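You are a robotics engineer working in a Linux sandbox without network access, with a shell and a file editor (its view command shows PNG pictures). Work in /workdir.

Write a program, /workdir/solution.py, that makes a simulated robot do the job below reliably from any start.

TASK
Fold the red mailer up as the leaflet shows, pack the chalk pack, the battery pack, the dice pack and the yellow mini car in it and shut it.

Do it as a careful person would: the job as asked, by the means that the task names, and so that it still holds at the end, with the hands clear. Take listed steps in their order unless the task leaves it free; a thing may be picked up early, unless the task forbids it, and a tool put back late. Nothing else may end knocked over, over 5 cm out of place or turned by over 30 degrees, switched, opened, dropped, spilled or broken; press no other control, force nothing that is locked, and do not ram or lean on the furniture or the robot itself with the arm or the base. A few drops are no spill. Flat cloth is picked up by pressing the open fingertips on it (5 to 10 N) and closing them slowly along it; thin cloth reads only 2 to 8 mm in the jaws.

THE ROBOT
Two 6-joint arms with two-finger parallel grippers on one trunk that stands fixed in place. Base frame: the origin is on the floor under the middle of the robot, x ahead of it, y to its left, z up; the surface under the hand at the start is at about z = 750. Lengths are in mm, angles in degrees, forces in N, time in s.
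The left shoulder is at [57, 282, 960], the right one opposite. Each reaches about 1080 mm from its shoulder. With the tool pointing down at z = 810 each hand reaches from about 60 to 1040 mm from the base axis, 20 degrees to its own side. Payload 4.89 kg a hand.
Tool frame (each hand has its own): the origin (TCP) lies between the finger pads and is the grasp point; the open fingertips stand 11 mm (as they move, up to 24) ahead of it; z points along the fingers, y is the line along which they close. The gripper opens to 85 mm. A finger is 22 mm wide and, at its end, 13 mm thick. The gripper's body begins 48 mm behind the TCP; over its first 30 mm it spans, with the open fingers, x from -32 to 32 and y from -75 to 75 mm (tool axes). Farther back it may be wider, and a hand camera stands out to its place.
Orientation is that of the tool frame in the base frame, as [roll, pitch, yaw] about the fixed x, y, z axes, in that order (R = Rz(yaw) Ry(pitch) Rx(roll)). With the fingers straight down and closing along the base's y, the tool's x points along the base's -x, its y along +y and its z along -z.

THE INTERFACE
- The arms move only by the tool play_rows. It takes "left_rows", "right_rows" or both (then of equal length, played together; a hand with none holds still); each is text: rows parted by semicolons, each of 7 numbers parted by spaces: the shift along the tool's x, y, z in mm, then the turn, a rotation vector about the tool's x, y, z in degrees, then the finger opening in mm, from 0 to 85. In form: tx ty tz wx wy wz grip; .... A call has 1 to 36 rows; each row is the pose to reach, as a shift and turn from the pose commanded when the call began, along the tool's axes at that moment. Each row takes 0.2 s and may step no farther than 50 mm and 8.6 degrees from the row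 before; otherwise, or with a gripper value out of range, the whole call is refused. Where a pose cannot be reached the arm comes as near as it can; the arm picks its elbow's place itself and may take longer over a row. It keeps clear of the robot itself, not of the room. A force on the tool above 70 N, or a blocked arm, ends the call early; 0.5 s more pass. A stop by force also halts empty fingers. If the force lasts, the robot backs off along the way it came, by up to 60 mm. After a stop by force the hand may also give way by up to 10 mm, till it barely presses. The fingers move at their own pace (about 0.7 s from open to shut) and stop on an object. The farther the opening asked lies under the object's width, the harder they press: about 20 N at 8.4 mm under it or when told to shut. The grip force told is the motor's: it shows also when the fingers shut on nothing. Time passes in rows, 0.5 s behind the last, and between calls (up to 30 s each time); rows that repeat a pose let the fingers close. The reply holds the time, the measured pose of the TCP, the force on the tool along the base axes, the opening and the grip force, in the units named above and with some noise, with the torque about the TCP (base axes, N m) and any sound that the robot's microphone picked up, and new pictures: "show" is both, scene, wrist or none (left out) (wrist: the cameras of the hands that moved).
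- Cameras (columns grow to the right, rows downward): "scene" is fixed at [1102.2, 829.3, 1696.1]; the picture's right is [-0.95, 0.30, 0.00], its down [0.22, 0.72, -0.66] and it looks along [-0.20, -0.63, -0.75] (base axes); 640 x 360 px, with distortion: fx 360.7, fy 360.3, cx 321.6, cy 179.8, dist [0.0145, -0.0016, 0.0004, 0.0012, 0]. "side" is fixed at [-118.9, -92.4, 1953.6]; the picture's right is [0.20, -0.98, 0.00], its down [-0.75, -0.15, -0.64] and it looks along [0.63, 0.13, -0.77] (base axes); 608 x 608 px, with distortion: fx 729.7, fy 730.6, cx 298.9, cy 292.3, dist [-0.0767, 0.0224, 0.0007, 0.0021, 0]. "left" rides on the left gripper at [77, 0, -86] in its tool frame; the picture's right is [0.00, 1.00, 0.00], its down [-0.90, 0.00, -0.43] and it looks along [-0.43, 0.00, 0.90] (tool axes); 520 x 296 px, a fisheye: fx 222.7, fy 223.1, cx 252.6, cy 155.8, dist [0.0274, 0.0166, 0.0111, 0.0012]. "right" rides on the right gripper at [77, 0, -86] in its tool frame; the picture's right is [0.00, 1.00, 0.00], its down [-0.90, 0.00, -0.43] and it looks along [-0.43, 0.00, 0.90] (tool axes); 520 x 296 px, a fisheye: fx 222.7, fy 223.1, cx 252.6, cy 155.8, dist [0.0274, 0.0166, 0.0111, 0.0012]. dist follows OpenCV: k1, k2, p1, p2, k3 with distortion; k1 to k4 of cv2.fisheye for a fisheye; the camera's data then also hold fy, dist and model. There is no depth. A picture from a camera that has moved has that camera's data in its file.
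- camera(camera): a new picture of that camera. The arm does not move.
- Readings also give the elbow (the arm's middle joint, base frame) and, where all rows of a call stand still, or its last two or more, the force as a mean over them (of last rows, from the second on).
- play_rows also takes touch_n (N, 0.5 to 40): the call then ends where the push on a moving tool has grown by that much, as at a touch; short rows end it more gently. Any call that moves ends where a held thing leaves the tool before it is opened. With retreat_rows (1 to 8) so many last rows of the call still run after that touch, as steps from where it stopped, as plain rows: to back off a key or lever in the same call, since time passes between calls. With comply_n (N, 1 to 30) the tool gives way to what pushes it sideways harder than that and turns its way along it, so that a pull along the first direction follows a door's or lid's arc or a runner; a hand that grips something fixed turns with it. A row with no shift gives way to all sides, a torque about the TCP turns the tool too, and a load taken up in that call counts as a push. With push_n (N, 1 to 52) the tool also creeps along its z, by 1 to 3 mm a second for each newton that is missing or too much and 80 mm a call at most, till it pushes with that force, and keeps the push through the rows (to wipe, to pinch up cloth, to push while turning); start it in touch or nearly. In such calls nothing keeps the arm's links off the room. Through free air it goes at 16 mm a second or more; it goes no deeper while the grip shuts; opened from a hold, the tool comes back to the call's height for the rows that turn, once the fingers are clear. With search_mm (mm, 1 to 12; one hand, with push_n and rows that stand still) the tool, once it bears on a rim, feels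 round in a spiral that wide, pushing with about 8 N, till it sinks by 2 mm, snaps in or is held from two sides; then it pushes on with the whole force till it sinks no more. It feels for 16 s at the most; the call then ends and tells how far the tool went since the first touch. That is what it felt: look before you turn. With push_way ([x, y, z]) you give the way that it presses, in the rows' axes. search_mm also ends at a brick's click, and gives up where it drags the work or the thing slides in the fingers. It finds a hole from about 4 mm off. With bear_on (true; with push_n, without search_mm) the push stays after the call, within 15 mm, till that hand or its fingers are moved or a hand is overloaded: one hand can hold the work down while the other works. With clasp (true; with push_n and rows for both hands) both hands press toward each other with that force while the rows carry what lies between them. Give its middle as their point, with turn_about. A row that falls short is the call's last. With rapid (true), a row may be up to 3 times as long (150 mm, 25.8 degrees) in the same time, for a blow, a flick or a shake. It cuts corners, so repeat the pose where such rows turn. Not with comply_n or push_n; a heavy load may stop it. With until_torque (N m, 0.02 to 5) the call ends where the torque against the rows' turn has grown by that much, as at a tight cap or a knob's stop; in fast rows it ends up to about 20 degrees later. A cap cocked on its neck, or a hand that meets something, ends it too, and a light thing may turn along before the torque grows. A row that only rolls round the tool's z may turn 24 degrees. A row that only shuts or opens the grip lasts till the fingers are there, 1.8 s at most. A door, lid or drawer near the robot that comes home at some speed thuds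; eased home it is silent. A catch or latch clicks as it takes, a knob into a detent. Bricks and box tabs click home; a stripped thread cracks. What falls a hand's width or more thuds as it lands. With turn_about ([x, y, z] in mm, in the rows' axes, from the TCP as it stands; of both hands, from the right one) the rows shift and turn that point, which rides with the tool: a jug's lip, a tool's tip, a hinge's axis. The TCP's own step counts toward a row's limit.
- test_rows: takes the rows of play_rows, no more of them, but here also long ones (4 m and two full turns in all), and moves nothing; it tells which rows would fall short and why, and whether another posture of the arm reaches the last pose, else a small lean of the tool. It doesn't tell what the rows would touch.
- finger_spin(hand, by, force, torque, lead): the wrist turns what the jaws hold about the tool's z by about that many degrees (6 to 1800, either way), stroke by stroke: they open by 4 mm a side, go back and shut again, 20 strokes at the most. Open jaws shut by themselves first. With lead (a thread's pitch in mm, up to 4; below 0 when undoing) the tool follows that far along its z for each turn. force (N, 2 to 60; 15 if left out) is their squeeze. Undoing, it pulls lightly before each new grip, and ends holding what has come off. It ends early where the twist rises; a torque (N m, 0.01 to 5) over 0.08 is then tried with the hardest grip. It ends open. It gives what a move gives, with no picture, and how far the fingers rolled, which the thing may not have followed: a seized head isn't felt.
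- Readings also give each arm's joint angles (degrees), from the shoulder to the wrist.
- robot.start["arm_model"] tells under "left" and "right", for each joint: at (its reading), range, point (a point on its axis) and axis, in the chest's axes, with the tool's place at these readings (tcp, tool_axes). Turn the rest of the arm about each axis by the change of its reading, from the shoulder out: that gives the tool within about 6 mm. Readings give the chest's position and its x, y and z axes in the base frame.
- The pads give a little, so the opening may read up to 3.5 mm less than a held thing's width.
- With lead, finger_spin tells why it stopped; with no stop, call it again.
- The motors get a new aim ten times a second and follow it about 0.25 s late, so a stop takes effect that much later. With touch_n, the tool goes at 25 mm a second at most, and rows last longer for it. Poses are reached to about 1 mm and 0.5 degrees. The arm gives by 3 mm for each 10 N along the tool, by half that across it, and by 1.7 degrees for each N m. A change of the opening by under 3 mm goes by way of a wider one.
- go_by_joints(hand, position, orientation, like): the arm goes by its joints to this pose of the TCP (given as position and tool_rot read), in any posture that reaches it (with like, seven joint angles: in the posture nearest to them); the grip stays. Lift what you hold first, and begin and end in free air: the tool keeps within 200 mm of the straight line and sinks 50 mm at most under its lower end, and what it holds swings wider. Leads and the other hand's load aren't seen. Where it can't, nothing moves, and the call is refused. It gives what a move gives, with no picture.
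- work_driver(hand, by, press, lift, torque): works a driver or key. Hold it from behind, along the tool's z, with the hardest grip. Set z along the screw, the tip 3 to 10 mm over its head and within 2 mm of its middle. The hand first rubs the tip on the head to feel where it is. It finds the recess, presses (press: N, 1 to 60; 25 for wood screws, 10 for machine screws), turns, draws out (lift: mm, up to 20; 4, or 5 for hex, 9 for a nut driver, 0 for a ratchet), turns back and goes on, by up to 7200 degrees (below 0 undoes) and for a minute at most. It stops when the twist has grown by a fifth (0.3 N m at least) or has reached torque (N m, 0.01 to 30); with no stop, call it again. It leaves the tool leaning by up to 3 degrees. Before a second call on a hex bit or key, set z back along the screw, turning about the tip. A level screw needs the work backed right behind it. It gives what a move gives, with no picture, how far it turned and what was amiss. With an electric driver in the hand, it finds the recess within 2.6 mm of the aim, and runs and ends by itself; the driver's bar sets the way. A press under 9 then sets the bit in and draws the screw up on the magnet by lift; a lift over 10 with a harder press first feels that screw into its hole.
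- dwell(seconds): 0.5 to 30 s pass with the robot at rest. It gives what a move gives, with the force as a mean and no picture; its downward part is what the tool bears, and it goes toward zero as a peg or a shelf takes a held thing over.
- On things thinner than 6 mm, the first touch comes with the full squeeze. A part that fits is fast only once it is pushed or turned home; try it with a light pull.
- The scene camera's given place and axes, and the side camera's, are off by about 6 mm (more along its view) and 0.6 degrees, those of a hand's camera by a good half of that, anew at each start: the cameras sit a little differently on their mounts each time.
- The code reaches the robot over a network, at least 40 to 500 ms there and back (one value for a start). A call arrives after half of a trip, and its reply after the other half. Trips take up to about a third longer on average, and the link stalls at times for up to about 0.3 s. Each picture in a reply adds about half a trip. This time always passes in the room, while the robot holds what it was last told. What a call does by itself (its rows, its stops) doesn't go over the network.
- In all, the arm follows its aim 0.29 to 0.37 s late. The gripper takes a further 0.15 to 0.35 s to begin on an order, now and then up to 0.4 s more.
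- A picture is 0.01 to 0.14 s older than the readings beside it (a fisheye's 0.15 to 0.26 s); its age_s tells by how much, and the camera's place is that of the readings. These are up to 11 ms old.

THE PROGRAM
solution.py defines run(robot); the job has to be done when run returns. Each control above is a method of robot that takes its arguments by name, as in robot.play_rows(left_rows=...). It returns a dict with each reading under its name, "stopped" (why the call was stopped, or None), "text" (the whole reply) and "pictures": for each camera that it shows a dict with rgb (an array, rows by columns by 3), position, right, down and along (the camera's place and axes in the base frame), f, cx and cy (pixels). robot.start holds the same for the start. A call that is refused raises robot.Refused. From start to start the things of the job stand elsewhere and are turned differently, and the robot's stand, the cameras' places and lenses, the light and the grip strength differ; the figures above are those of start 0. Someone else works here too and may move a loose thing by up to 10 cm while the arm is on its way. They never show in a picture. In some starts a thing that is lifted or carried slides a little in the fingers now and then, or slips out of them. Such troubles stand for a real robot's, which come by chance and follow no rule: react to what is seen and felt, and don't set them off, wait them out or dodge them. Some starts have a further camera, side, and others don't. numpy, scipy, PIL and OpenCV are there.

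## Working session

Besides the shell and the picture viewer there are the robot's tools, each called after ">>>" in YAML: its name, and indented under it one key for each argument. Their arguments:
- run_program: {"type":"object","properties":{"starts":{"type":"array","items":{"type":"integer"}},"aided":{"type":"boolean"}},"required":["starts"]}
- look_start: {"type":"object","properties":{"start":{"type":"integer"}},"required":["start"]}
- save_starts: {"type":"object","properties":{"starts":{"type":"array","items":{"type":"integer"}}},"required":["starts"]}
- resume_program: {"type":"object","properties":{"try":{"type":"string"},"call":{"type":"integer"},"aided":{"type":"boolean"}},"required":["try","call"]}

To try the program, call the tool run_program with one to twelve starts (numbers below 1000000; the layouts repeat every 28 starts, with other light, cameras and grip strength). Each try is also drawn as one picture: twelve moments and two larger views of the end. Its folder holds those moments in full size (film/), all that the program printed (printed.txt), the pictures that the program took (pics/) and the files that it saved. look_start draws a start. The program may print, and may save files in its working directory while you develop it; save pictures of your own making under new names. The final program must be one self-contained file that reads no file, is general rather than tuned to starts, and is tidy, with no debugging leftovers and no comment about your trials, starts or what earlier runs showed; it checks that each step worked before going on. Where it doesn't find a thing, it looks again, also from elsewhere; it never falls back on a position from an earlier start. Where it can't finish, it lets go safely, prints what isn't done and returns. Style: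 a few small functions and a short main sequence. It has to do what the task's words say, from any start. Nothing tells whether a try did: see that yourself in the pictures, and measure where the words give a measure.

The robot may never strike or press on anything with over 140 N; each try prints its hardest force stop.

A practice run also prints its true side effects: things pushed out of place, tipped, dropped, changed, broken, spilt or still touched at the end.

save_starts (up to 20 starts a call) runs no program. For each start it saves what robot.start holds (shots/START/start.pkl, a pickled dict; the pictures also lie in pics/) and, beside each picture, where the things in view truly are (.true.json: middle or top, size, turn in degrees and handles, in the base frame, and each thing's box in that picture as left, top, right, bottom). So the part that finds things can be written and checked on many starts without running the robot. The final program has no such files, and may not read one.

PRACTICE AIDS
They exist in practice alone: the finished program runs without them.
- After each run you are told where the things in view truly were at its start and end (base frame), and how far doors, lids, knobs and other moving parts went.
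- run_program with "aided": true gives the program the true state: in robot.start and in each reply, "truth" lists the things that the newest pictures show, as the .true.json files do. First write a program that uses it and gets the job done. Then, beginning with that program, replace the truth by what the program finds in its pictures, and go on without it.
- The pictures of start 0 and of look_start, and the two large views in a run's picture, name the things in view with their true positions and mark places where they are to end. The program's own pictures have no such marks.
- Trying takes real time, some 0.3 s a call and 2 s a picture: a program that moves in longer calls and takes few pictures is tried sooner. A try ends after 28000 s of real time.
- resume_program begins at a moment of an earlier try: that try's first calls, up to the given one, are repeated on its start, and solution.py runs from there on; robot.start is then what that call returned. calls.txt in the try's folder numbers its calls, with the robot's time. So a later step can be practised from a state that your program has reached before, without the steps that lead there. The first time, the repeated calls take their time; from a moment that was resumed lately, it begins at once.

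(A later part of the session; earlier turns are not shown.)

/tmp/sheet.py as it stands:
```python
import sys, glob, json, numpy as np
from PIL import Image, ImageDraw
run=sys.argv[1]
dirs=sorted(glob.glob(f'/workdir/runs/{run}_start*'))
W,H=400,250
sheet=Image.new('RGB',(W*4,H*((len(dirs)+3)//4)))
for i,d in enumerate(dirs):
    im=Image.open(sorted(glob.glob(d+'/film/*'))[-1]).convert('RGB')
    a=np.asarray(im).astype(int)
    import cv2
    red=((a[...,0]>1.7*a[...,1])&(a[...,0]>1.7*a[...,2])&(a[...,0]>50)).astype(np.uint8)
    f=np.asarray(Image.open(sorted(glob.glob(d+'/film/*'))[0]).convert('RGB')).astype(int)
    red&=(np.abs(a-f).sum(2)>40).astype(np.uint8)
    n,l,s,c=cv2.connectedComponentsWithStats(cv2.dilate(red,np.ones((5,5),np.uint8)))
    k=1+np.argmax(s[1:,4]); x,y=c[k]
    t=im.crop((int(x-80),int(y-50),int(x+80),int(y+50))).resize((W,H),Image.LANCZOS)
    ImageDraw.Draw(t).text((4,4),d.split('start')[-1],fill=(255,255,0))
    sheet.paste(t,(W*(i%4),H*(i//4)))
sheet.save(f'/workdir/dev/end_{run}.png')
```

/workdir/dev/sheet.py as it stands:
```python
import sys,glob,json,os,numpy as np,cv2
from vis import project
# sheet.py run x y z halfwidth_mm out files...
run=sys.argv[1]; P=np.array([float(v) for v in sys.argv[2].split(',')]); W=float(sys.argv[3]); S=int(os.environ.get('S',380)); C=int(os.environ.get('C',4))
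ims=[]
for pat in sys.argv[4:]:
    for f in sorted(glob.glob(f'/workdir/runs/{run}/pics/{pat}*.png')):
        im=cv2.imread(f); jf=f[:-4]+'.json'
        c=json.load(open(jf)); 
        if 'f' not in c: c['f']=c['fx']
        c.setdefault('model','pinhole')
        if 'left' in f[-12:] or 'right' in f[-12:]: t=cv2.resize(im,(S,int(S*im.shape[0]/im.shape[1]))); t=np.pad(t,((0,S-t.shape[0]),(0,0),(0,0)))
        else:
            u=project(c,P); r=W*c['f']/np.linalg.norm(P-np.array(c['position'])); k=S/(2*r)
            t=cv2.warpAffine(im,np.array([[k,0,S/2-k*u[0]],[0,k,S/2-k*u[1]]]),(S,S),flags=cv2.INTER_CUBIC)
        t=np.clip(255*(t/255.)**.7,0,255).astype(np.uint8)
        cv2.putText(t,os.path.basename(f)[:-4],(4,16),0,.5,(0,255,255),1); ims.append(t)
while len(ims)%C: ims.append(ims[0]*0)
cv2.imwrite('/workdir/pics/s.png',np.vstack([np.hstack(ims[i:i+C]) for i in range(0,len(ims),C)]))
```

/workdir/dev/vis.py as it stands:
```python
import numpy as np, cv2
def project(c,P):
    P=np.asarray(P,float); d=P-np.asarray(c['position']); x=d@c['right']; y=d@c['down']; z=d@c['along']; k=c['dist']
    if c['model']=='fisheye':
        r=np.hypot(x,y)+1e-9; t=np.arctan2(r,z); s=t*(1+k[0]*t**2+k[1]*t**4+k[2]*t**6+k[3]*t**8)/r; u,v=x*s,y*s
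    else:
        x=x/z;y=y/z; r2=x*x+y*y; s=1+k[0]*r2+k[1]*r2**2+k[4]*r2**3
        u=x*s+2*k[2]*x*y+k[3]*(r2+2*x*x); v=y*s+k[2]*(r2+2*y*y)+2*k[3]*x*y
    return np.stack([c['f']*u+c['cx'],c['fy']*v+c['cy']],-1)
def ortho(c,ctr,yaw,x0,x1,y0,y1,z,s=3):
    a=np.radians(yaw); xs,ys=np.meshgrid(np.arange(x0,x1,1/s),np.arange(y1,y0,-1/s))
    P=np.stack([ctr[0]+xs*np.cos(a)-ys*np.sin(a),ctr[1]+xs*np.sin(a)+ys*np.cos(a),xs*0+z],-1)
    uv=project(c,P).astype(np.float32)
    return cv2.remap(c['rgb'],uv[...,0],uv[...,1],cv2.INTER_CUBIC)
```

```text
truly, at the end (base frame, mm): red mailer middle [642.0, 86.0, 751.0], turned -66.0 degrees; chalk pack middle [622.0, 141.0, 761.0], turned -156.0 degrees; red mailer inside top [646.0, 87.0, 753.0], turned -66.0 degrees; battery pack middle [634.0, 111.0, 761.0], turned -156.0 degrees; dice pack middle [644.0, 88.0, 762.0], turned -156.0 degrees; yellow mini car middle [662.0, 51.0, 763.0], turned -156.0 degrees; red mailer left wall top middle [601.0, 177.0, 810.0], turned to 91.6 degrees (shut 90.0, open 0.0); red mailer right wall top middle [683.0, -6.0, 810.0], turned to 94.1 degrees (shut 90.0, open 0.0); red mailer left front ear middle [572.0, 164.0, 780.0], turned to 89.5 degrees (shut 90.0, open 0.0); red mailer left lid wing middle [606.0, 167.0, 787.0], turned to 98.2 degrees (shut 90.0, open 0.0); red mailer left outer wall middle [600.0, 180.0, 781.0], turned to 89.5 degrees (shut 90.0, open 0.0); red mailer left inner wall middle [603.0, 174.0, 781.0], turned to 87.7 degrees (shut 90.0, open 0.0); red mailer lid middle [642.0, 86.0, 808.0], turned to 91.1 degrees (shut 90.0, open 0.0); red mailer right front ear middle [654.0, -19.0, 780.0], turned to 89.5 degrees (shut 90.0, open 0.0); red mailer left back ear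 middle [629.0, 190.0, 779.0], turned to 89.5 degrees (shut 90.0, open 0.0); red mailer front wall middle [590.0, 62.0, 781.0], turned to 89.0 degrees (shut 90.0, open 0.0)
truly, parts that move: red mailer right outer wall turns from 90 (shut) to 0 (open) degrees: -0 at the start, -0.1 to 90.5 on the way, 89.6 at the end; red mailer right front ear turns from 90 (shut) to 0 (open) degrees: -0 at the start, -67.9 to 154.9 on the way, 89.5 at the end; red mailer right wall top turns from 90 (shut) to 0 (open) degrees: 0 at the start, 0 to 98.4 on the way, 94.1 at the end; red mailer right inner wall turns from 90 (shut) to 0 (open) degrees: 0 at the start, 0 to 109.1 on the way, 85.2 at the end; red mailer right back ear turns from 90 (shut) to 0 (open) degrees: 0 at the start, -72 to 145.1 on the way, 89.5 at the end; red mailer front wall turns from 90 (shut) to 0 (open) degrees: 0 at the start, 0 to 157.7 on the way, 89 at the end; red mailer back wall turns from 90 (shut) to 0 (open) degrees: -0 at the start, -0 to 158.9 on the way, 91.3 at the end; red mailer right lid wing turns from 90 (shut) to 0 (open) degrees: 0 at the start, 0 to 160.3 on the way, 95.9 at the end
The mailer is folded, packed and shut.

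start 318: the program ran to its end; ended at 1539 s after 798 calls; force stops 0; side effects: none; picture: runs/065_start318/film.png
truly, at the start (base frame, mm): red mailer middle [785.0, 123.0, 751.0], turned -152.0 degrees; chalk pack middle [753.0, -309.0, 767.0], turned 31.0 degrees; red mailer inside top [787.0, 120.0, 753.0], turned -152.0 degrees; battery pack middle [714.0, -251.0, 767.0], turned 37.0 degrees; dice pack middle [674.0, -193.0, 768.0], turned 44.0 degrees; yellow mini car middle [792.0, -367.0, 769.0], turned 28.0 degrees; red mailer right front ear middle [635.0, 139.0, 751.0], turned to -0.0 degrees (shut 90.0, open 0.0); red mailer right outer wall middle [668.0, 61.0, 751.0], turned to -0.0 degrees (shut 90.0, open 0.0); red mailer right wall top middle [639.0, 45.0, 751.0], turned to 0.0 degrees (shut 90.0, open 0.0); red mailer right inner wall middle [611.0, 30.0, 751.0], turned to 0.0 degrees (shut 90.0, open 0.0); red mailer front wall middle [745.0, 199.0, 751.0], turned to 0.0 degrees (shut 90.0, open 0.0); red mailer right back ear middle [715.0, -10.0, 751.0], turned to 0.0 degrees (shut 90.0, open 0.0); red mailer back wall middle [826.0, 47.0, 751.0], turned to -0.0 degrees (shut 90.0, open 0.0); goods board middle [733.0, -280.0, 754.0], turned 34.0 degrees; red mailer left front ear middle [855.0, 257.0, 751.0], turned to -0.0 degrees (shut 90.0, open 0.0); red mailer right lid wing middle [766.0, -81.0, 751.0], turned to 0.0 degrees (shut 90.0, open 0.0)
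truly, at the end (base frame, mm): red mailer middle [682.0, 63.0, 751.0], turned 45.0 degrees; chalk pack middle [640.0, 21.0, 761.0], turned -44.0 degrees; red mailer inside top [679.0, 65.0, 753.0], turned 45.0 degrees; battery pack middle [662.0, 45.0, 761.0], turned 135.0 degrees; dice pack middle [681.0, 62.0, 762.0], turned 135.0 degrees; yellow mini car middle [705.0, 98.0, 763.0], turned 136.0 degrees; red mailer left wall top middle [612.0, -9.0, 810.0], turned to 91.5 degrees (shut 90.0, open 0.0); red mailer left lid wing middle [619.0, -1.0, 787.0], turned to 98.1 degrees (shut 90.0, open 0.0); red mailer left outer wall middle [609.0, -11.0, 781.0], turned to 89.5 degrees (shut 90.0, open 0.0); red mailer left inner wall middle [614.0, -6.0, 781.0], turned to 87.8 degrees (shut 90.0, open 0.0); red mailer left back ear middle [590.0, 13.0, 779.0], turned to 89.5 degrees (shut 90.0, open 0.0); red mailer left front ear middle [634.0, -31.0, 780.0], turned to 89.5 degrees (shut 90.0, open 0.0); red mailer lid middle [682.0, 63.0, 808.0], turned to 91.1 degrees (shut 90.0, open 0.0); red mailer back wall middle [642.0, 102.0, 781.0], turned to 91.3 degrees (shut 90.0, open 0.0); red mailer front wall middle [722.0, 23.0, 781.0], turned to 89.1 degrees (shut 90.0, open 0.0); red mailer tuck flap middle [720.0, 25.0, 780.0], turned to 88.5 degrees (shut 90.0, open 0.0)
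truly, parts that move: red mailer right front ear turns from 90 (shut) to 0 (open) degrees: -0 at the start, -68.3 to 154.9 on the way, 89.5 at the end; red mailer right outer wall turns from 90 (shut) to 0 (open) degrees: -0 at the start, -0 to 90.4 on the way, 89.5 at the end; red mailer right wall top turns from 90 (shut) to 0 (open) degrees: 0 at the start, -0.3 to 98.5 on the way, 91.6 at the end; red mailer right inner wall turns from 90 (shut) to 0 (open) degrees: 0 at the start, -0.3 to 108.7 on the way, 87.7 at the end; red mailer front wall turns from 90 (shut) to 0 (open) degrees: 0 at the start, 0 to 157.8 on the way, 89.1 at the end; red mailer right back ear turns from 90 (shut) to 0 (open) degrees: 0 at the start, -61.4 to 148 on the way, 89.4 at the end; red mailer back wall turns from 90 (shut) to 0 (open) degrees: -0 at the start, -0 to 155.7 on the way, 91.3 at the end; red mailer left front ear turns from 90 (shut) to 0 (open) degrees: -0 at the start, -68.3 to 150.7 on the way, 89.5 at the end
The mailer is folded, packed and shut.

start 319: the program ran to its end; ended at 1912 s after 949 calls; force stops 0; side effects: none; picture: runs/065_start319/film.png
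truly, at the start (base frame, mm): red mailer middle [354.0, 506.0, 751.0], turned -97.0 degrees; chalk pack middle [452.0, 175.0, 767.0], turned 82.0 degrees; red mailer inside top [358.0, 506.0, 753.0], turned -97.0 degrees; battery pack middle [382.0, 181.0, 767.0], turned 89.0 degrees; dice pack middle [312.0, 186.0, 768.0], turned 95.0 degrees; yellow mini car middle [522.0, 170.0, 769.0], turned 80.0 degrees; red mailer left lid wing middle [537.0, 598.0, 751.0], turned to 0.0 degrees (shut 90.0, open 0.0); red mailer left back ear middle [453.0, 620.0, 751.0], turned to 0.0 degrees (shut 90.0, open 0.0); red mailer back wall middle [439.0, 496.0, 751.0], turned to -0.0 degrees (shut 90.0, open 0.0); red mailer lid middle [523.0, 485.0, 751.0], turned to -0.0 degrees (shut 90.0, open 0.0); goods board middle [417.0, 178.0, 754.0], turned 86.0 degrees; red mailer left outer wall middle [370.0, 638.0, 751.0], turned to -0.0 degrees (shut 90.0, open 0.0); red mailer tuck flap middle [603.0, 475.0, 751.0], turned to -0.0 degrees (shut 90.0, open 0.0); red mailer left wall top middle [374.0, 671.0, 751.0], turned to 0.0 degrees (shut 90.0, open 0.0); red mailer left inner wall middle [378.0, 703.0, 751.0], turned to 0.0 degrees (shut 90.0, open 0.0); red mailer right lid wing middle [510.0, 372.0, 751.0], turned to 0.0 degrees (shut 90.0, open 0.0)
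truly, at the end (base frame, mm): red mailer middle [339.0, 356.0, 751.0], turned -21.0 degrees; chalk pack middle [285.0, 382.0, 761.0], turned 68.0 degrees; red mailer inside top [340.0, 360.0, 753.0], turned -21.0 degrees; battery pack middle [315.0, 368.0, 761.0], turned 69.0 degrees; dice pack middle [339.0, 359.0, 762.0], turned 69.0 degrees; yellow mini car middle [379.0, 345.0, 763.0], turned 69.0 degrees; red mailer left wall top middle [245.0, 393.0, 811.0], turned to 88.9 degrees (shut 90.0, open 0.0); red mailer left front ear middle [234.0, 363.0, 780.0], turned to 89.5 degrees (shut 90.0, open 0.0); red mailer left lid wing middle [255.0, 389.0, 787.0], turned to 95.7 degrees (shut 90.0, open 0.0); red mailer left outer wall middle [242.0, 394.0, 781.0], turned to 89.5 degrees (shut 90.0, open 0.0); red mailer left inner wall middle [249.0, 391.0, 782.0], turned to 90.4 degrees (shut 90.0, open 0.0); red mailer lid middle [339.0, 357.0, 808.0], turned to 91.2 degrees (shut 90.0, open 0.0); red mailer right wall top middle [432.0, 320.0, 811.0], turned to 87.1 degrees (shut 90.0, open 0.0); red mailer left back ear middle [256.0, 421.0, 779.0], turned to 89.5 degrees (shut 90.0, open 0.0); red mailer front wall middle [318.0, 303.0, 781.0], turned to 89.0 degrees (shut 90.0, open 0.0); red mailer tuck flap middle [319.0, 306.0, 780.0], turned to 88.4 degrees (shut 90.0, open 0.0)
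truly, parts that move: red mailer left lid wing turns from 90 (shut) to 0 (open) degrees: 0 at the start, 0 to 161.8 on the way, 95.7 at the end; red mailer left back ear turns from 90 (shut) to 0 (open) degrees: 0 at the start, -72.8 to 150.9 on the way, 89.5 at the end; red mailer back wall turns from 90 (shut) to 0 (open) degrees: -0 at the start, -0 to 159.2 on the way, 91.2 at the end; red mailer lid turns from 90 (shut) to 0 (open) degrees: -0 at the start, -36.7 to 91.2 on the way, 91.2 at the end; red mailer left outer wall turns from 90 (shut) to 0 (open) degrees: -0 at the start, -0 to 90.4 on the way, 89.5 at the end; red mailer tuck flap turns from 90 (shut) to 0 (open) degrees: -0 at the start, -0.6 to 114.7 on the way, 88.4 at the end; red mailer left wall top turns from 90 (shut) to 0 (open) degrees: 0 at the start, -0.1 to 98.6 on the way, 88.9 at the end; red mailer left inner wall turns from 90 (shut) to 0 (open) degrees: 0 at the start, -0.1 to 109.1 on the way, 90.4 at the end
The mailer is folded, packed and shut.

start 320: the program ran to its end; ended at 1742 s after 911 calls; force stops 0; side effects: none; picture: runs/065_start320/film.png
truly, at the start (base frame, mm): red mailer middle [431.0, 515.0, 751.0], turned 48.0 degrees; chalk pack middle [564.0, 241.0, 767.0], turned -167.0 degrees; red mailer inside top [428.0, 518.0, 753.0], turned 48.0 degrees; battery pack middle [584.0, 174.0, 767.0], turned -160.0 degrees; dice pack middle [604.0, 107.0, 768.0], turned -154.0 degrees; yellow mini car middle [544.0, 308.0, 769.0], turned -170.0 degrees; goods board middle [574.0, 208.0, 754.0], turned -164.0 degrees; red mailer right outer wall middle [519.0, 614.0, 751.0], turned to -0.0 degrees (shut 90.0, open 0.0); red mailer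 right front ear middle [577.0, 551.0, 751.0], turned to -0.0 degrees (shut 90.0, open 0.0); red mailer right wall top middle [541.0, 638.0, 751.0], turned to 0.0 degrees (shut 90.0, open 0.0); red mailer front wall middle [494.0, 458.0, 751.0], turned to 0.0 degrees (shut 90.0, open 0.0); red mailer right inner wall middle [563.0, 662.0, 751.0], turned to 0.0 degrees (shut 90.0, open 0.0); red mailer right back ear middle [451.0, 664.0, 751.0], turned to 0.0 degrees (shut 90.0, open 0.0); red mailer back wall middle [366.0, 572.0, 751.0], turned to -0.0 degrees (shut 90.0, open 0.0); red mailer right lid wing middle [379.0, 714.0, 751.0], turned to 0.0 degrees (shut 90.0, open 0.0); red mailer left front ear middle [410.0, 365.0, 751.0], turned to -0.0 degrees (shut 90.0, open 0.0)
truly, at the end (base frame, mm): red mailer middle [338.0, 256.0, 751.0], turned 88.0 degrees; chalk pack middle [335.0, 197.0, 761.0], turned -2.0 degrees; red mailer inside top [334.0, 256.0, 753.0], turned 88.0 degrees; battery pack middle [333.0, 229.0, 761.0], turned -2.0 degrees; dice pack middle [336.0, 255.0, 762.0], turned -2.0 degrees; yellow mini car middle [335.0, 297.0, 763.0], turned -2.0 degrees; red mailer left wall top middle [334.0, 156.0, 810.0], turned to 93.5 degrees (shut 90.0, open 0.0); red mailer left lid wing middle [334.0, 167.0, 787.0], turned to 97.9 degrees (shut 90.0, open 0.0); red mailer left back ear middle [303.0, 157.0, 779.0], turned to 89.5 degrees (shut 90.0, open 0.0); red mailer left outer wall middle [334.0, 153.0, 781.0], turned to 89.5 degrees (shut 90.0, open 0.0); red mailer left inner wall middle [334.0, 160.0, 781.0], turned to 85.8 degrees (shut 90.0, open 0.0); red mailer left front ear middle [366.0, 155.0, 780.0], turned to 89.5 degrees (shut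 90.0, open 0.0); red mailer back wall middle [282.0, 258.0, 781.0], turned to 91.3 degrees (shut 90.0, open 0.0); red mailer lid middle [338.0, 256.0, 808.0], turned to 91.1 degrees (shut 90.0, open 0.0); red mailer right back ear middle [310.0, 357.0, 779.0], turned to 89.5 degrees (shut 90.0, open 0.0); red mailer right wall top middle [341.0, 356.0, 811.0], turned to 88.9 degrees (shut 90.0, open 0.0)
truly, parts that move: red mailer right outer wall turns from 90 (shut) to 0 (open) degrees: -0 at the start, -0.1 to 90.5 on the way, 89.5 at the end; red mailer right front ear turns from 90 (shut) to 0 (open) degrees: -0 at the start, -69.5 to 154.7 on the way, 89.5 at the end; red mailer right wall top turns from 90 (shut) to 0 (open) degrees: 0 at the start, 0 to 97.9 on the way, 88.9 at the end; red mailer front wall turns from 90 (shut) to 0 (open) degrees: 0 at the start, 0 to 158.2 on the way, 89.1 at the end; red mailer right inner wall turns from 90 (shut) to 0 (open) degrees: 0 at the start, -0.1 to 109.3 on the way, 90.4 at the end; red mailer right back ear turns from 90 (shut) to 0 (open) degrees: 0 at the start, -43.3 to 146.1 on the way, 89.5 at the end; red mailer back wall turns from 90 (shut) to 0 (open) degrees: -0 at the start, -0 to 160.2 on the way, 91.3 at the end; red mailer right lid wing turns from 90 (shut) to 0 (open) degrees: 0 at the start, 0 to 163.8 on the way, 98.1 at the end
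The mailer is folded, packed and shut.

start 321: the program ran to its end; ended at 1466 s after 817 calls; force stops 0; side effects: none; picture: runs/065_start321/film.png
truly, at the start (base frame, mm): red mailer middle [818.0, 261.0, 751.0], turned -141.0 degrees; chalk pack middle [631.0, -101.0, 767.0], turned 28.0 degrees; red mailer inside top [820.0, 258.0, 753.0], turned -141.0 degrees; battery pack middle [595.0, -42.0, 767.0], turned 35.0 degrees; dice pack middle [558.0, 18.0, 768.0], turned 41.0 degrees; yellow mini car middle [668.0, -161.0, 769.0], turned 26.0 degrees; goods board middle [613.0, -72.0, 754.0], turned 32.0 degrees; red mailer front wall middle [763.0, 328.0, 751.0], turned to 0.0 degrees (shut 90.0, open 0.0); red mailer right front ear middle [668.0, 248.0, 751.0], turned to -0.0 degrees (shut 90.0, open 0.0); red mailer left front ear middle [861.0, 406.0, 751.0], turned to -0.0 degrees (shut 90.0, open 0.0); red mailer right outer wall middle [715.0, 177.0, 751.0], turned to -0.0 degrees (shut 90.0, open 0.0); red mailer left outer wall middle [921.0, 346.0, 751.0], turned to -0.0 degrees (shut 90.0, open 0.0); red mailer right wall top middle [689.0, 156.0, 751.0], turned to 0.0 degrees (shut 90.0, open 0.0); red mailer left wall top middle [946.0, 366.0, 751.0], turned to 0.0 degrees (shut 90.0, open 0.0); red mailer right inner wall middle [664.0, 136.0, 751.0], turned to 0.0 degrees (shut 90.0, open 0.0); red mailer back wall middle [872.0, 195.0, 751.0], turned to -0.0 degrees (shut 90.0, open 0.0)
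truly, at the end (base frame, mm): red mailer middle [668.0, 136.0, 751.0], turned -64.0 degrees; chalk pack middle [644.0, 195.0, 761.0], turned 26.0 degrees; red mailer inside top [671.0, 138.0, 753.0], turned -64.0 degrees; battery pack middle [654.0, 164.0, 761.0], turned 26.0 degrees; dice pack middle [668.0, 143.0, 762.0], turned 26.0 degrees; yellow mini car middle [693.0, 104.0, 763.0], turned 26.0 degrees; red mailer left wall top middle [624.0, 227.0, 810.0], turned to 91.8 degrees (shut 90.0, open 0.0); red mailer right wall top middle [712.0, 46.0, 810.0], turned to 93.7 degrees (shut 90.0, open 0.0); red mailer left front ear middle [595.0, 212.0, 780.0], turned to 89.5 degrees (shut 90.0, open 0.0); red mailer left lid wing middle [629.0, 217.0, 787.0], turned to 96.8 degrees (shut 90.0, open 0.0); red mailer left outer wall middle [622.0, 230.0, 781.0], turned to 89.5 degrees (shut 90.0, open 0.0); red mailer left inner wall middle [626.0, 223.0, 781.0], turned to 87.5 degrees (shut 90.0, open 0.0); red mailer lid middle [668.0, 137.0, 808.0], turned to 91.2 degrees (shut 90.0, open 0.0); red mailer right front ear middle [683.0, 32.0, 780.0], turned to 89.5 degrees (shut 90.0, open 0.0); red mailer front wall middle [617.0, 111.0, 781.0], turned to 89.0 degrees (shut 90.0, open 0.0); red mailer left back ear middle [652.0, 240.0, 779.0], turned to 89.5 degrees (shut 90.0, open 0.0)
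truly, parts that move: red mailer front wall turns from 90 (shut) to 0 (open) degrees: 0 at the start, 0 to 157.9 on the way, 89 at the end; red mailer right front ear turns from 90 (shut) to 0 (open) degrees: -0 at the start, -68.8 to 153.6 on the way, 89.5 at the end; red mailer left front ear turns from 90 (shut) to 0 (open) degrees: -0 at the start, -68.8 to 151 on the way, 89.5 at the end; red mailer right outer wall turns from 90 (shut) to 0 (open) degrees: -0 at the start, -0 to 90.4 on the way, 89.6 at the end; red mailer left outer wall turns from 90 (shut) to 0 (open) degrees: -0 at the start, -0 to 90.4 on the way, 89.5 at the end; red mailer right wall top turns from 90 (shut) to 0 (open) degrees: 0 at the start, -0.1 to 98.2 on the way, 93.7 at the end; red mailer left wall top turns from 90 (shut) to 0 (open) degrees: 0 at the start, -0.1 to 97.9 on the way, 91.8 at the end; red mailer right inner wall turns from 90 (shut) to 0 (open) degrees: 0 at the start, 0 to 109.2 on the way, 85.6 at the end
The mailer is folded, packed and shut.

start 322: the program ran to its end; ended at 1858 s after 1075 calls; force stops 0; side effects: none; picture: runs/065_start322/film.png
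truly, at the start (base frame, mm): red mailer middle [340.0, 437.0, 751.0], turned -83.0 degrees; chalk pack middle [597.0, 168.0, 767.0], turned 71.0 degrees; red mailer inside top [344.0, 437.0, 753.0], turned -83.0 degrees; battery pack middle [530.0, 187.0, 767.0], turned 78.0 degrees; dice pack middle [463.0, 205.0, 768.0], turned 84.0 degrees; yellow mini car middle [665.0, 149.0, 769.0], turned 69.0 degrees; red mailer back wall middle [425.0, 448.0, 751.0], turned to -0.0 degrees (shut 90.0, open 0.0); red mailer lid middle [509.0, 458.0, 751.0], turned to -0.0 degrees (shut 90.0, open 0.0); red mailer left back ear middle [408.0, 571.0, 751.0], turned to 0.0 degrees (shut 90.0, open 0.0); red mailer right back ear middle [439.0, 323.0, 751.0], turned to 0.0 degrees (shut 90.0, open 0.0); red mailer front wall middle [255.0, 426.0, 751.0], turned to 0.0 degrees (shut 90.0, open 0.0); red mailer left outer wall middle [323.0, 569.0, 751.0], turned to -0.0 degrees (shut 90.0, open 0.0); red mailer right outer wall middle [356.0, 305.0, 751.0], turned to -0.0 degrees (shut 90.0, open 0.0); red mailer left lid wing middle [496.0, 571.0, 751.0], turned to 0.0 degrees (shut 90.0, open 0.0); red mailer right lid wing middle [524.0, 345.0, 751.0], turned to 0.0 degrees (shut 90.0, open 0.0); red mailer left wall top middle [319.0, 601.0, 751.0], turned to 0.0 degrees (shut 90.0, open 0.0)
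truly, at the end (base frame, mm): red mailer middle [458.0, 415.0, 751.0], turned -43.0 degrees; chalk pack middle [418.0, 458.0, 761.0], turned 47.0 degrees; red mailer inside top [461.0, 418.0, 753.0], turned -43.0 degrees; battery pack middle [439.0, 433.0, 761.0], turned 47.0 degrees; dice pack middle [457.0, 415.0, 762.0], turned -133.0 degrees; yellow mini car middle [490.0, 392.0, 763.0], turned 46.0 degrees; red mailer right wall top middle [531.0, 346.0, 810.0], turned to 92.3 degrees (shut 90.0, open 0.0); red mailer left wall top middle [385.0, 483.0, 810.0], turned to 92.6 degrees (shut 90.0, open 0.0); red mailer lid middle [458.0, 415.0, 808.0], turned to 91.2 degrees (shut 90.0, open 0.0); red mailer right front ear middle [509.0, 323.0, 780.0], turned to 89.5 degrees (shut 90.0, open 0.0); red mailer front wall middle [419.0, 373.0, 781.0], turned to 89.0 degrees (shut 90.0, open 0.0); red mailer tuck flap middle [421.0, 375.0, 780.0], turned to 88.4 degrees (shut 90.0, open 0.0); red mailer right lid wing middle [524.0, 353.0, 787.0], turned to 95.7 degrees (shut 90.0, open 0.0); red mailer right inner wall middle [528.0, 349.0, 781.0], turned to 87.0 degrees (shut 90.0, open 0.0); red mailer right outer wall middle [534.0, 344.0, 781.0], turned to 89.5 degrees (shut 90.0, open 0.0); red mailer left lid wing middle [394.0, 476.0, 787.0], turned to 97.5 degrees (shut 90.0, open 0.0)
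truly, parts that move: red mailer back wall turns from 90 (shut) to 0 (open) degrees: -0 at the start, -0.2 to 159.4 on the way, 91.3 at the end; red mailer lid turns from 90 (shut) to 0 (open) degrees: -0 at the start, -35.3 to 91.2 on the way, 91.2 at the end; red mailer left back ear turns from 90 (shut) to 0 (open) degrees: 0 at the start, -73.5 to 147.8 on the way, 89.5 at the end; red mailer right back ear turns from 90 (shut) to 0 (open) degrees: 0 at the start, -41.9 to 147.7 on the way, 89.5 at the end; red mailer front wall turns from 90 (shut) to 0 (open) degrees: 0 at the start, 0 to 154.8 on the way, 89 at the end; red mailer left outer wall turns from 90 (shut) to 0 (open) degrees: -0 at the start, -0.1 to 90.4 on the way, 89.5 at the end; red mailer right outer wall turns from 90 (shut) to 0 (open) degrees: -0 at the start, -0.1 to 90.4 on the way, 89.5 at the end; red mailer left lid wing turns from 90 (shut) to 0 (open) degrees: 0 at the start, 0 to 163 on the way, 97.5 at the end
raise the front wall: the mailer has moved
fold the left lid wing: the right hand fell short
The mailer is folded, packed and shut.

start 323: the program ran to its end; ended at 1601 s after 770 calls; force stops 0; side effects: none; picture: runs/065_start323/film.png
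truly, at the start (base frame, mm): red mailer middle [757.0, 290.0, 751.0], turned -166.0 degrees; chalk pack middle [630.0, -171.0, 767.0], turned 50.0 degrees; red mailer inside top [758.0, 286.0, 753.0], turned -166.0 degrees; battery pack middle [574.0, -129.0, 767.0], turned 56.0 degrees; dice pack middle [518.0, -87.0, 768.0], turned 63.0 degrees; yellow mini car middle [686.0, -213.0, 769.0], turned 47.0 degrees; red mailer right inner wall middle [564.0, 243.0, 751.0], turned to 0.0 degrees (shut 90.0, open 0.0); goods board middle [602.0, -150.0, 754.0], turned 53.0 degrees; red mailer right wall top middle [596.0, 250.0, 751.0], turned to 0.0 degrees (shut 90.0, open 0.0); red mailer right outer wall middle [628.0, 258.0, 751.0], turned to -0.0 degrees (shut 90.0, open 0.0); red mailer right back ear middle [656.0, 178.0, 751.0], turned to 0.0 degrees (shut 90.0, open 0.0); red mailer right front ear middle [615.0, 342.0, 751.0], turned to -0.0 degrees (shut 90.0, open 0.0); red mailer right lid wing middle [687.0, 97.0, 751.0], turned to 0.0 degrees (shut 90.0, open 0.0); red mailer back wall middle [777.0, 207.0, 751.0], turned to -0.0 degrees (shut 90.0, open 0.0); red mailer front wall middle [736.0, 374.0, 751.0], turned to 0.0 degrees (shut 90.0, open 0.0); red mailer lid middle [798.0, 125.0, 751.0], turned to -0.0 degrees (shut 90.0, open 0.0)
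truly, at the end (base frame, mm): red mailer middle [605.0, 147.0, 751.0], turned -99.0 degrees; chalk pack middle [614.0, 204.0, 761.0], turned -9.0 degrees; red mailer inside top [609.0, 146.0, 753.0], turned -99.0 degrees; battery pack middle [614.0, 172.0, 761.0], turned -9.0 degrees; dice pack middle [610.0, 146.0, 762.0], turned -9.0 degrees; yellow mini car middle [603.0, 104.0, 763.0], turned -8.0 degrees; red mailer right wall top middle [590.0, 47.0, 810.0], turned to 92.0 degrees (shut 90.0, open 0.0); red mailer left wall top middle [620.0, 246.0, 810.0], turned to 92.7 degrees (shut 90.0, open 0.0); red mailer right front ear middle [558.0, 52.0, 780.0], turned to 89.5 degrees (shut 90.0, open 0.0); red mailer right lid wing middle [592.0, 58.0, 787.0], turned to 96.8 degrees (shut 90.0, open 0.0); red mailer right outer wall middle [589.0, 44.0, 781.0], turned to 89.5 degrees (shut 90.0, open 0.0); red mailer right inner wall middle [590.0, 51.0, 781.0], turned to 87.3 degrees (shut 90.0, open 0.0); red mailer lid middle [605.0, 146.0, 808.0], turned to 91.1 degrees (shut 90.0, open 0.0); red mailer left front ear middle [588.0, 250.0, 780.0], turned to 89.5 degrees (shut 90.0, open 0.0); red mailer front wall middle [548.0, 155.0, 781.0], turned to 89.0 degrees (shut 90.0, open 0.0); red mailer right back ear middle [620.0, 43.0, 779.0], turned to 89.5 degrees (shut 90.0, open 0.0)
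truly, parts that move: red mailer right inner wall turns from 90 (shut) to 0 (open) degrees: 0 at the start, -0.1 to 108.2 on the way, 87.3 at the end; red mailer right wall top turns from 90 (shut) to 0 (open) degrees: 0 at the start, -0.1 to 98.6 on the way, 92 at the end; red mailer right outer wall turns from 90 (shut) to 0 (open) degrees: -0 at the start, -0 to 90.4 on the way, 89.5 at the end; red mailer right back ear turns from 90 (shut) to 0 (open) degrees: 0 at the start, -72.8 to 145.2 on the way, 89.5 at the end; red mailer right front ear turns from 90 (shut) to 0 (open) degrees: -0 at the start, -69.6 to 154 on the way, 89.5 at the end; red mailer right lid wing turns from 90 (shut) to 0 (open) degrees: 0 at the start, -0.3 to 161.8 on the way, 96.8 at the end; red mailer back wall turns from 90 (shut) to 0 (open) degrees: -0 at the start, -0 to 159.2 on the way, 91.3 at the end; red mailer front wall turns from 90 (shut) to 0 (open) degrees: 0 at the start, 0 to 158.2 on the way, 89 at the end
The mailer is folded, packed and shut.
```

```bash
cd /workdir
python /tmp/sheet.py 065; cmp solution.py runs/065_start323/solution.py && echo same; grep -il "thud\|held thing left" runs/06[45]_*/calls.txt runs/06[45]_*/printed.txt | head -30; head -c 900 runs/065_start315/calls.txt; grep -n "#" solution.py | head -80
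```

```text
same
1 1.1 s dwell
2 1.2 s camera
3 1.5 s camera
4 1.8 s camera
5 9.7 s test_rows
6 12.3 s play_rows
7 12.4 s test_rows
8 16.1 s play_rows
9 16.2 s test_rows
10 20.3 s play_rows
11 21.4 s dwell
12 21.4 s camera
13 21.7 s test_rows
14 28.2 s play_rows
15 29.7 s play_rows
16 30.7 s dwell
17 30.9 s camera
18 31.1 s test_rows
19 35.6 s play_rows
20 36.8 s dwell
21 36.8 s camera
22 38.1 s dwell
23 38.2 s camera
24 38.4 s test_rows
25 40.7 s play_rows
26 41.7 s dwell
27 41.8 s camera
28 42.0 s camera
29 43.7 s dwell
30 43.8 s camera
31 60.3 s test_rows
32 63.6 s play_rows
33 64.7 s dwell
34 64.7 s camera
35 65.0 s camera
36 65.2 s camera
37 66.0 s test_rows
38 71.8 s play_rows
39 72.7 s play_rows
40 75.0 s play_rows
41 76.4 s play_rows
42 76.5 s test_rows
43 81.9 s play_rows
44 82.9 s dwell
45 83.0 s camera
46 83.2 s camera
47 83.4 s camera
48 85.3 s play_rows
49 86.2 s play_rows
50 88.1 s play_row30:# ---------------------------------------------------------------- geometry
181:# ---------------------------------------------------------------- the mailer
182:# Its frame lies on the table under the middle of the base, x to the right and y toward the lid.
282:# ---------------------------------------------------------------- the arms and the room as solids
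415:# ---------------------------------------------------------------- moving the hands
588:# ---------------------------------------------------------------- pictures
709:# ---------------------------------------------------------------- finding the room
794:# ---------------------------------------------------------------- measuring the mailer
968:# ---------------------------------------------------------------- finding the goods
1003:# ---------------------------------------------------------------- planning
1260:# ---------------------------------------------------------------- looking
1352:# ---------------------------------------------------------------- folding
1353:# A crease springs back by a good third, so each is bent well past square and held there for a while.
1558:# ---------------------------------------------------------------- packing and shutting
1713:# ---------------------------------------------------------------- the steps
1912:# ---------------------------------------------------------------- moving the mailer
1986:# ---------------------------------------------------------------- the job
```

View /workdir/dev/end_065.png

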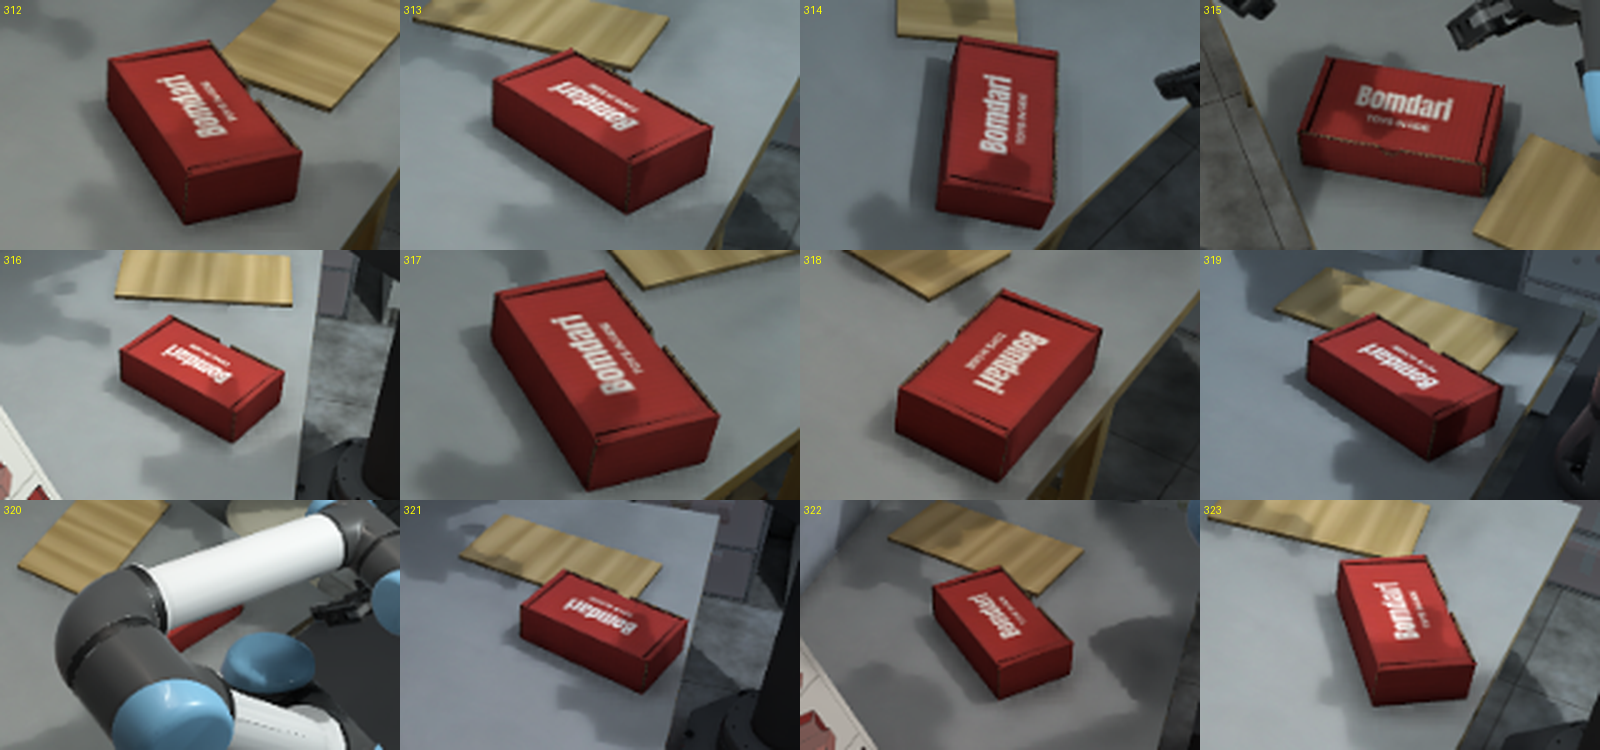

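View /workdir/runs/065_start320/film.png

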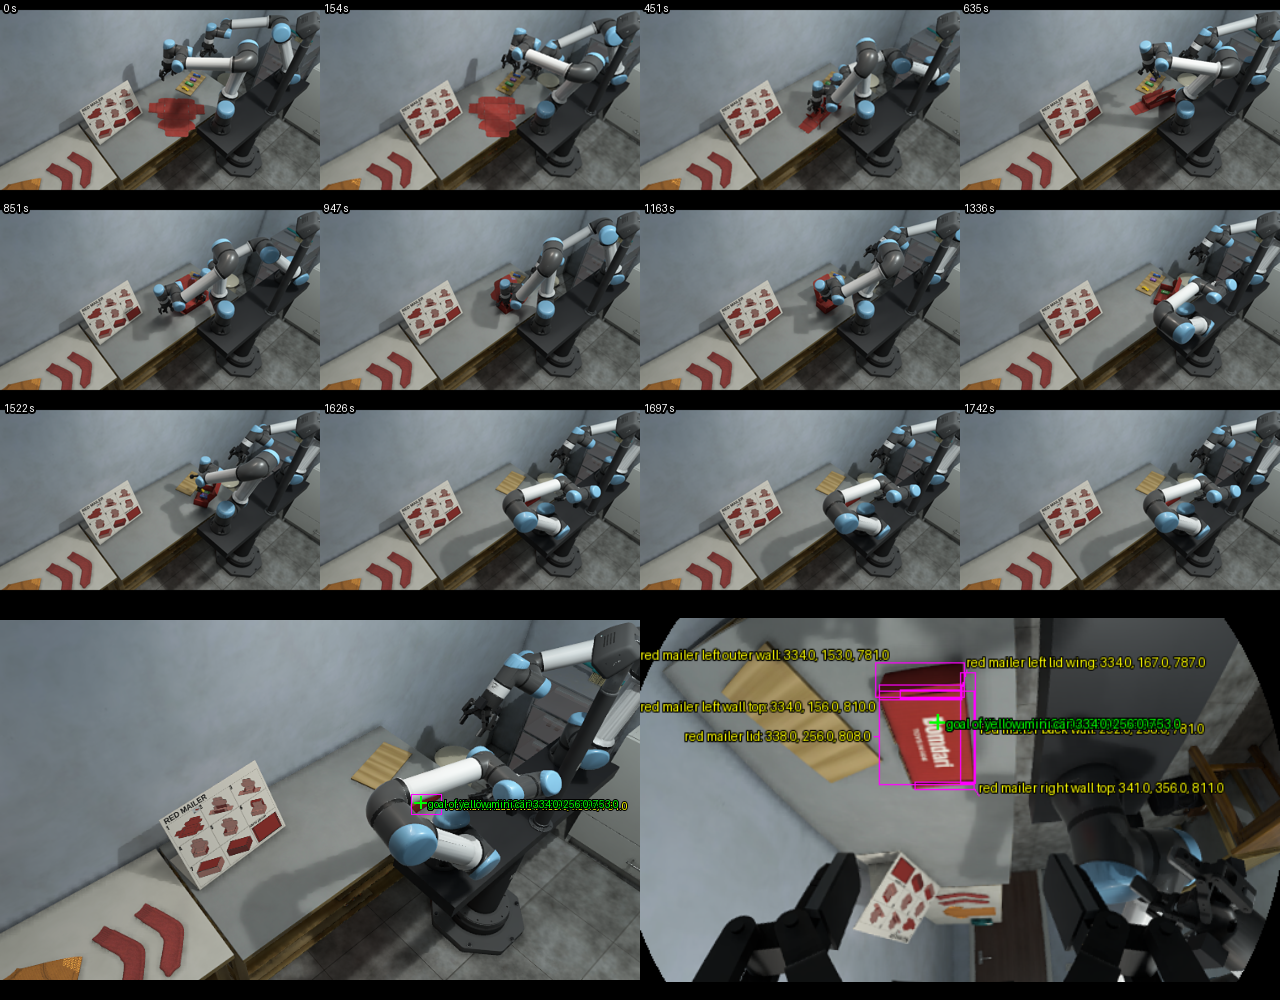

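```bash
cd /workdir; sed -n 1,29p solution.py; sed -n 1986,2026p solution.py; python -m pyflakes solution.py 2>&1 | head; for d in runs/06[45]_*; do echo "$d: $(cat $d/printed.txt | cut -c1-70 | tr '\n' '|')"; done
```

```text
"""Fold the red mailer, pack the four goods in it and shut it.

One hand pins the mailer to the table while the other works on a crease.  Before each step the mailer is
measured in the pictures and the step is rehearsed against a model of the arms and the room; where it
would not fit, the mailer is first slid to a better place.  Units are mm, degrees, N and s.
"""
import contextlib
import itertools
import re
from collections import namedtuple

import cv2
import numpy as np
from scipy import ndimage, sparse
from scipy.spatial import ConvexHull, cKDTree
from scipy.spatial.transform import Rotation

X, Y, Z = np.eye(3)
TABLE = 750.0
HANDS = ("left", "right")
CAMERAS = ("scene", *HANDS)
OTHER = {"left": "right", "right": "left"}
BOTH = (1, -1)


class Trouble(Exception):
    """A step did not go as it should."""


# ---------------------------------------------------------------- the job

def carry_out(rig, steps):
    """Work at the first of the steps, in one way after another, till it is seen to be done."""
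    step, patience, enough, rig.heard = steps[0], 3, 8, ""
    tried, places, failed_grips = [], [], []
    for _ in range(20):
        if step.done(rig, len(tried)):
            return
        fitting = sorted(ways_that_fit(rig, step, enough), key=tried.count)
        try:
            if fitting and len(tried) < patience:
                tried.append(fitting[0])
                places.append(rig.mailer.place)
                step.attempt(rig, fitting[0])
            else:
                patience = len(tried) + 3
                move_mailer(rig, steps, places, failed_grips, enough)
        except NoRoom:
            enough = max(0, enough - 4)
        except (Trouble, rig.robot.Refused) as trouble:
            print(f"{step.title}: {trouble}")
        survey(rig, step.result if tried else ())
    if not step.done(rig, len(tried)):
        raise Trouble("it has failed too often")


def run(robot):
    rig, steps = Rig(robot), [*wall_steps(), *side_steps(), tuck_step()]
    try:
        get_bearings(rig)
        steps += [*packing_steps(rig.room), *lid_steps()]
        while steps:
            carry_out(rig, steps)
            steps.pop(0)
        print("The mailer is folded, packed and shut.")
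    except (Trouble, robot.Refused) as trouble:
        print(f"Giving up, as {trouble}.  Not done: {'; '.join(step.title for step in steps)}.")
        for hand in rig.hands.values():
            with contextlib.suppress(Trouble, robot.Refused):
                hand.back_out()
python3.13: No module named pyflakes
runs/064_start300: The mailer is folded, packed and shut.|
runs/064_start301: pack the chalk pack: the left hand fell short|pack the battery pack: the left hand fell short|The mailer is folded, packed and shut.|
runs/064_start302: The mailer is folded, packed and shut.|
runs/064_start303: fold the back wall: the right hand fell short|The mailer is folded, packed and shut.|
runs/064_start304: The mailer is folded, packed and shut.|
runs/064_start305: fold the front wall: no clear way for the left hand|The mailer is folded, packed and shut.|
runs/064_start306: raise the front wall: the left arm was stopped: stopped in row 5 (righ|The mailer is folded, packed and shut.|
runs/064_start307: The mailer is folded, packed and shut.|
runs/064_start308: The mailer is folded, packed and shut.|
runs/064_start309: The mailer is folded, packed and shut.|
runs/064_start310: fold the right ears: an ear has caught|fold the left ears: an ear has caught|fold the left lid wing: the right hand fell short|The mailer is folded, packed and shut.|
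runs/064_start311: The mailer is folded, packed and shut.|
runs/065_start312: The mailer is folded, packed and shut.|
runs/065_start313: The mailer is folded, packed and shut.|
runs/065_start314: The mailer is folded, packed and shut.|
runs/065_start315: raise the front wall: the left arm was stopped: stopped in row 3 (righ|The mailer is folded, packed and shut.|
runs/065_start316: The mailer is folded, packed and shut.|
runs/065_start317: The mailer is folded, packed and shut.|
runs/065_start318: The mailer is folded, packed and shut.|
runs/065_start319: The mailer is folded, packed and shut.|
runs/065_start320: The mailer is folded, packed and shut.|
runs/065_start321: The mailer is folded, packed and shut.|
runs/065_start322: raise the front wall: the mailer has moved|fold the left lid wing: the right hand fell short|The mailer is folded, packed and shut.|
runs/065_start323: The mailer is folded, packed and shut.|
```

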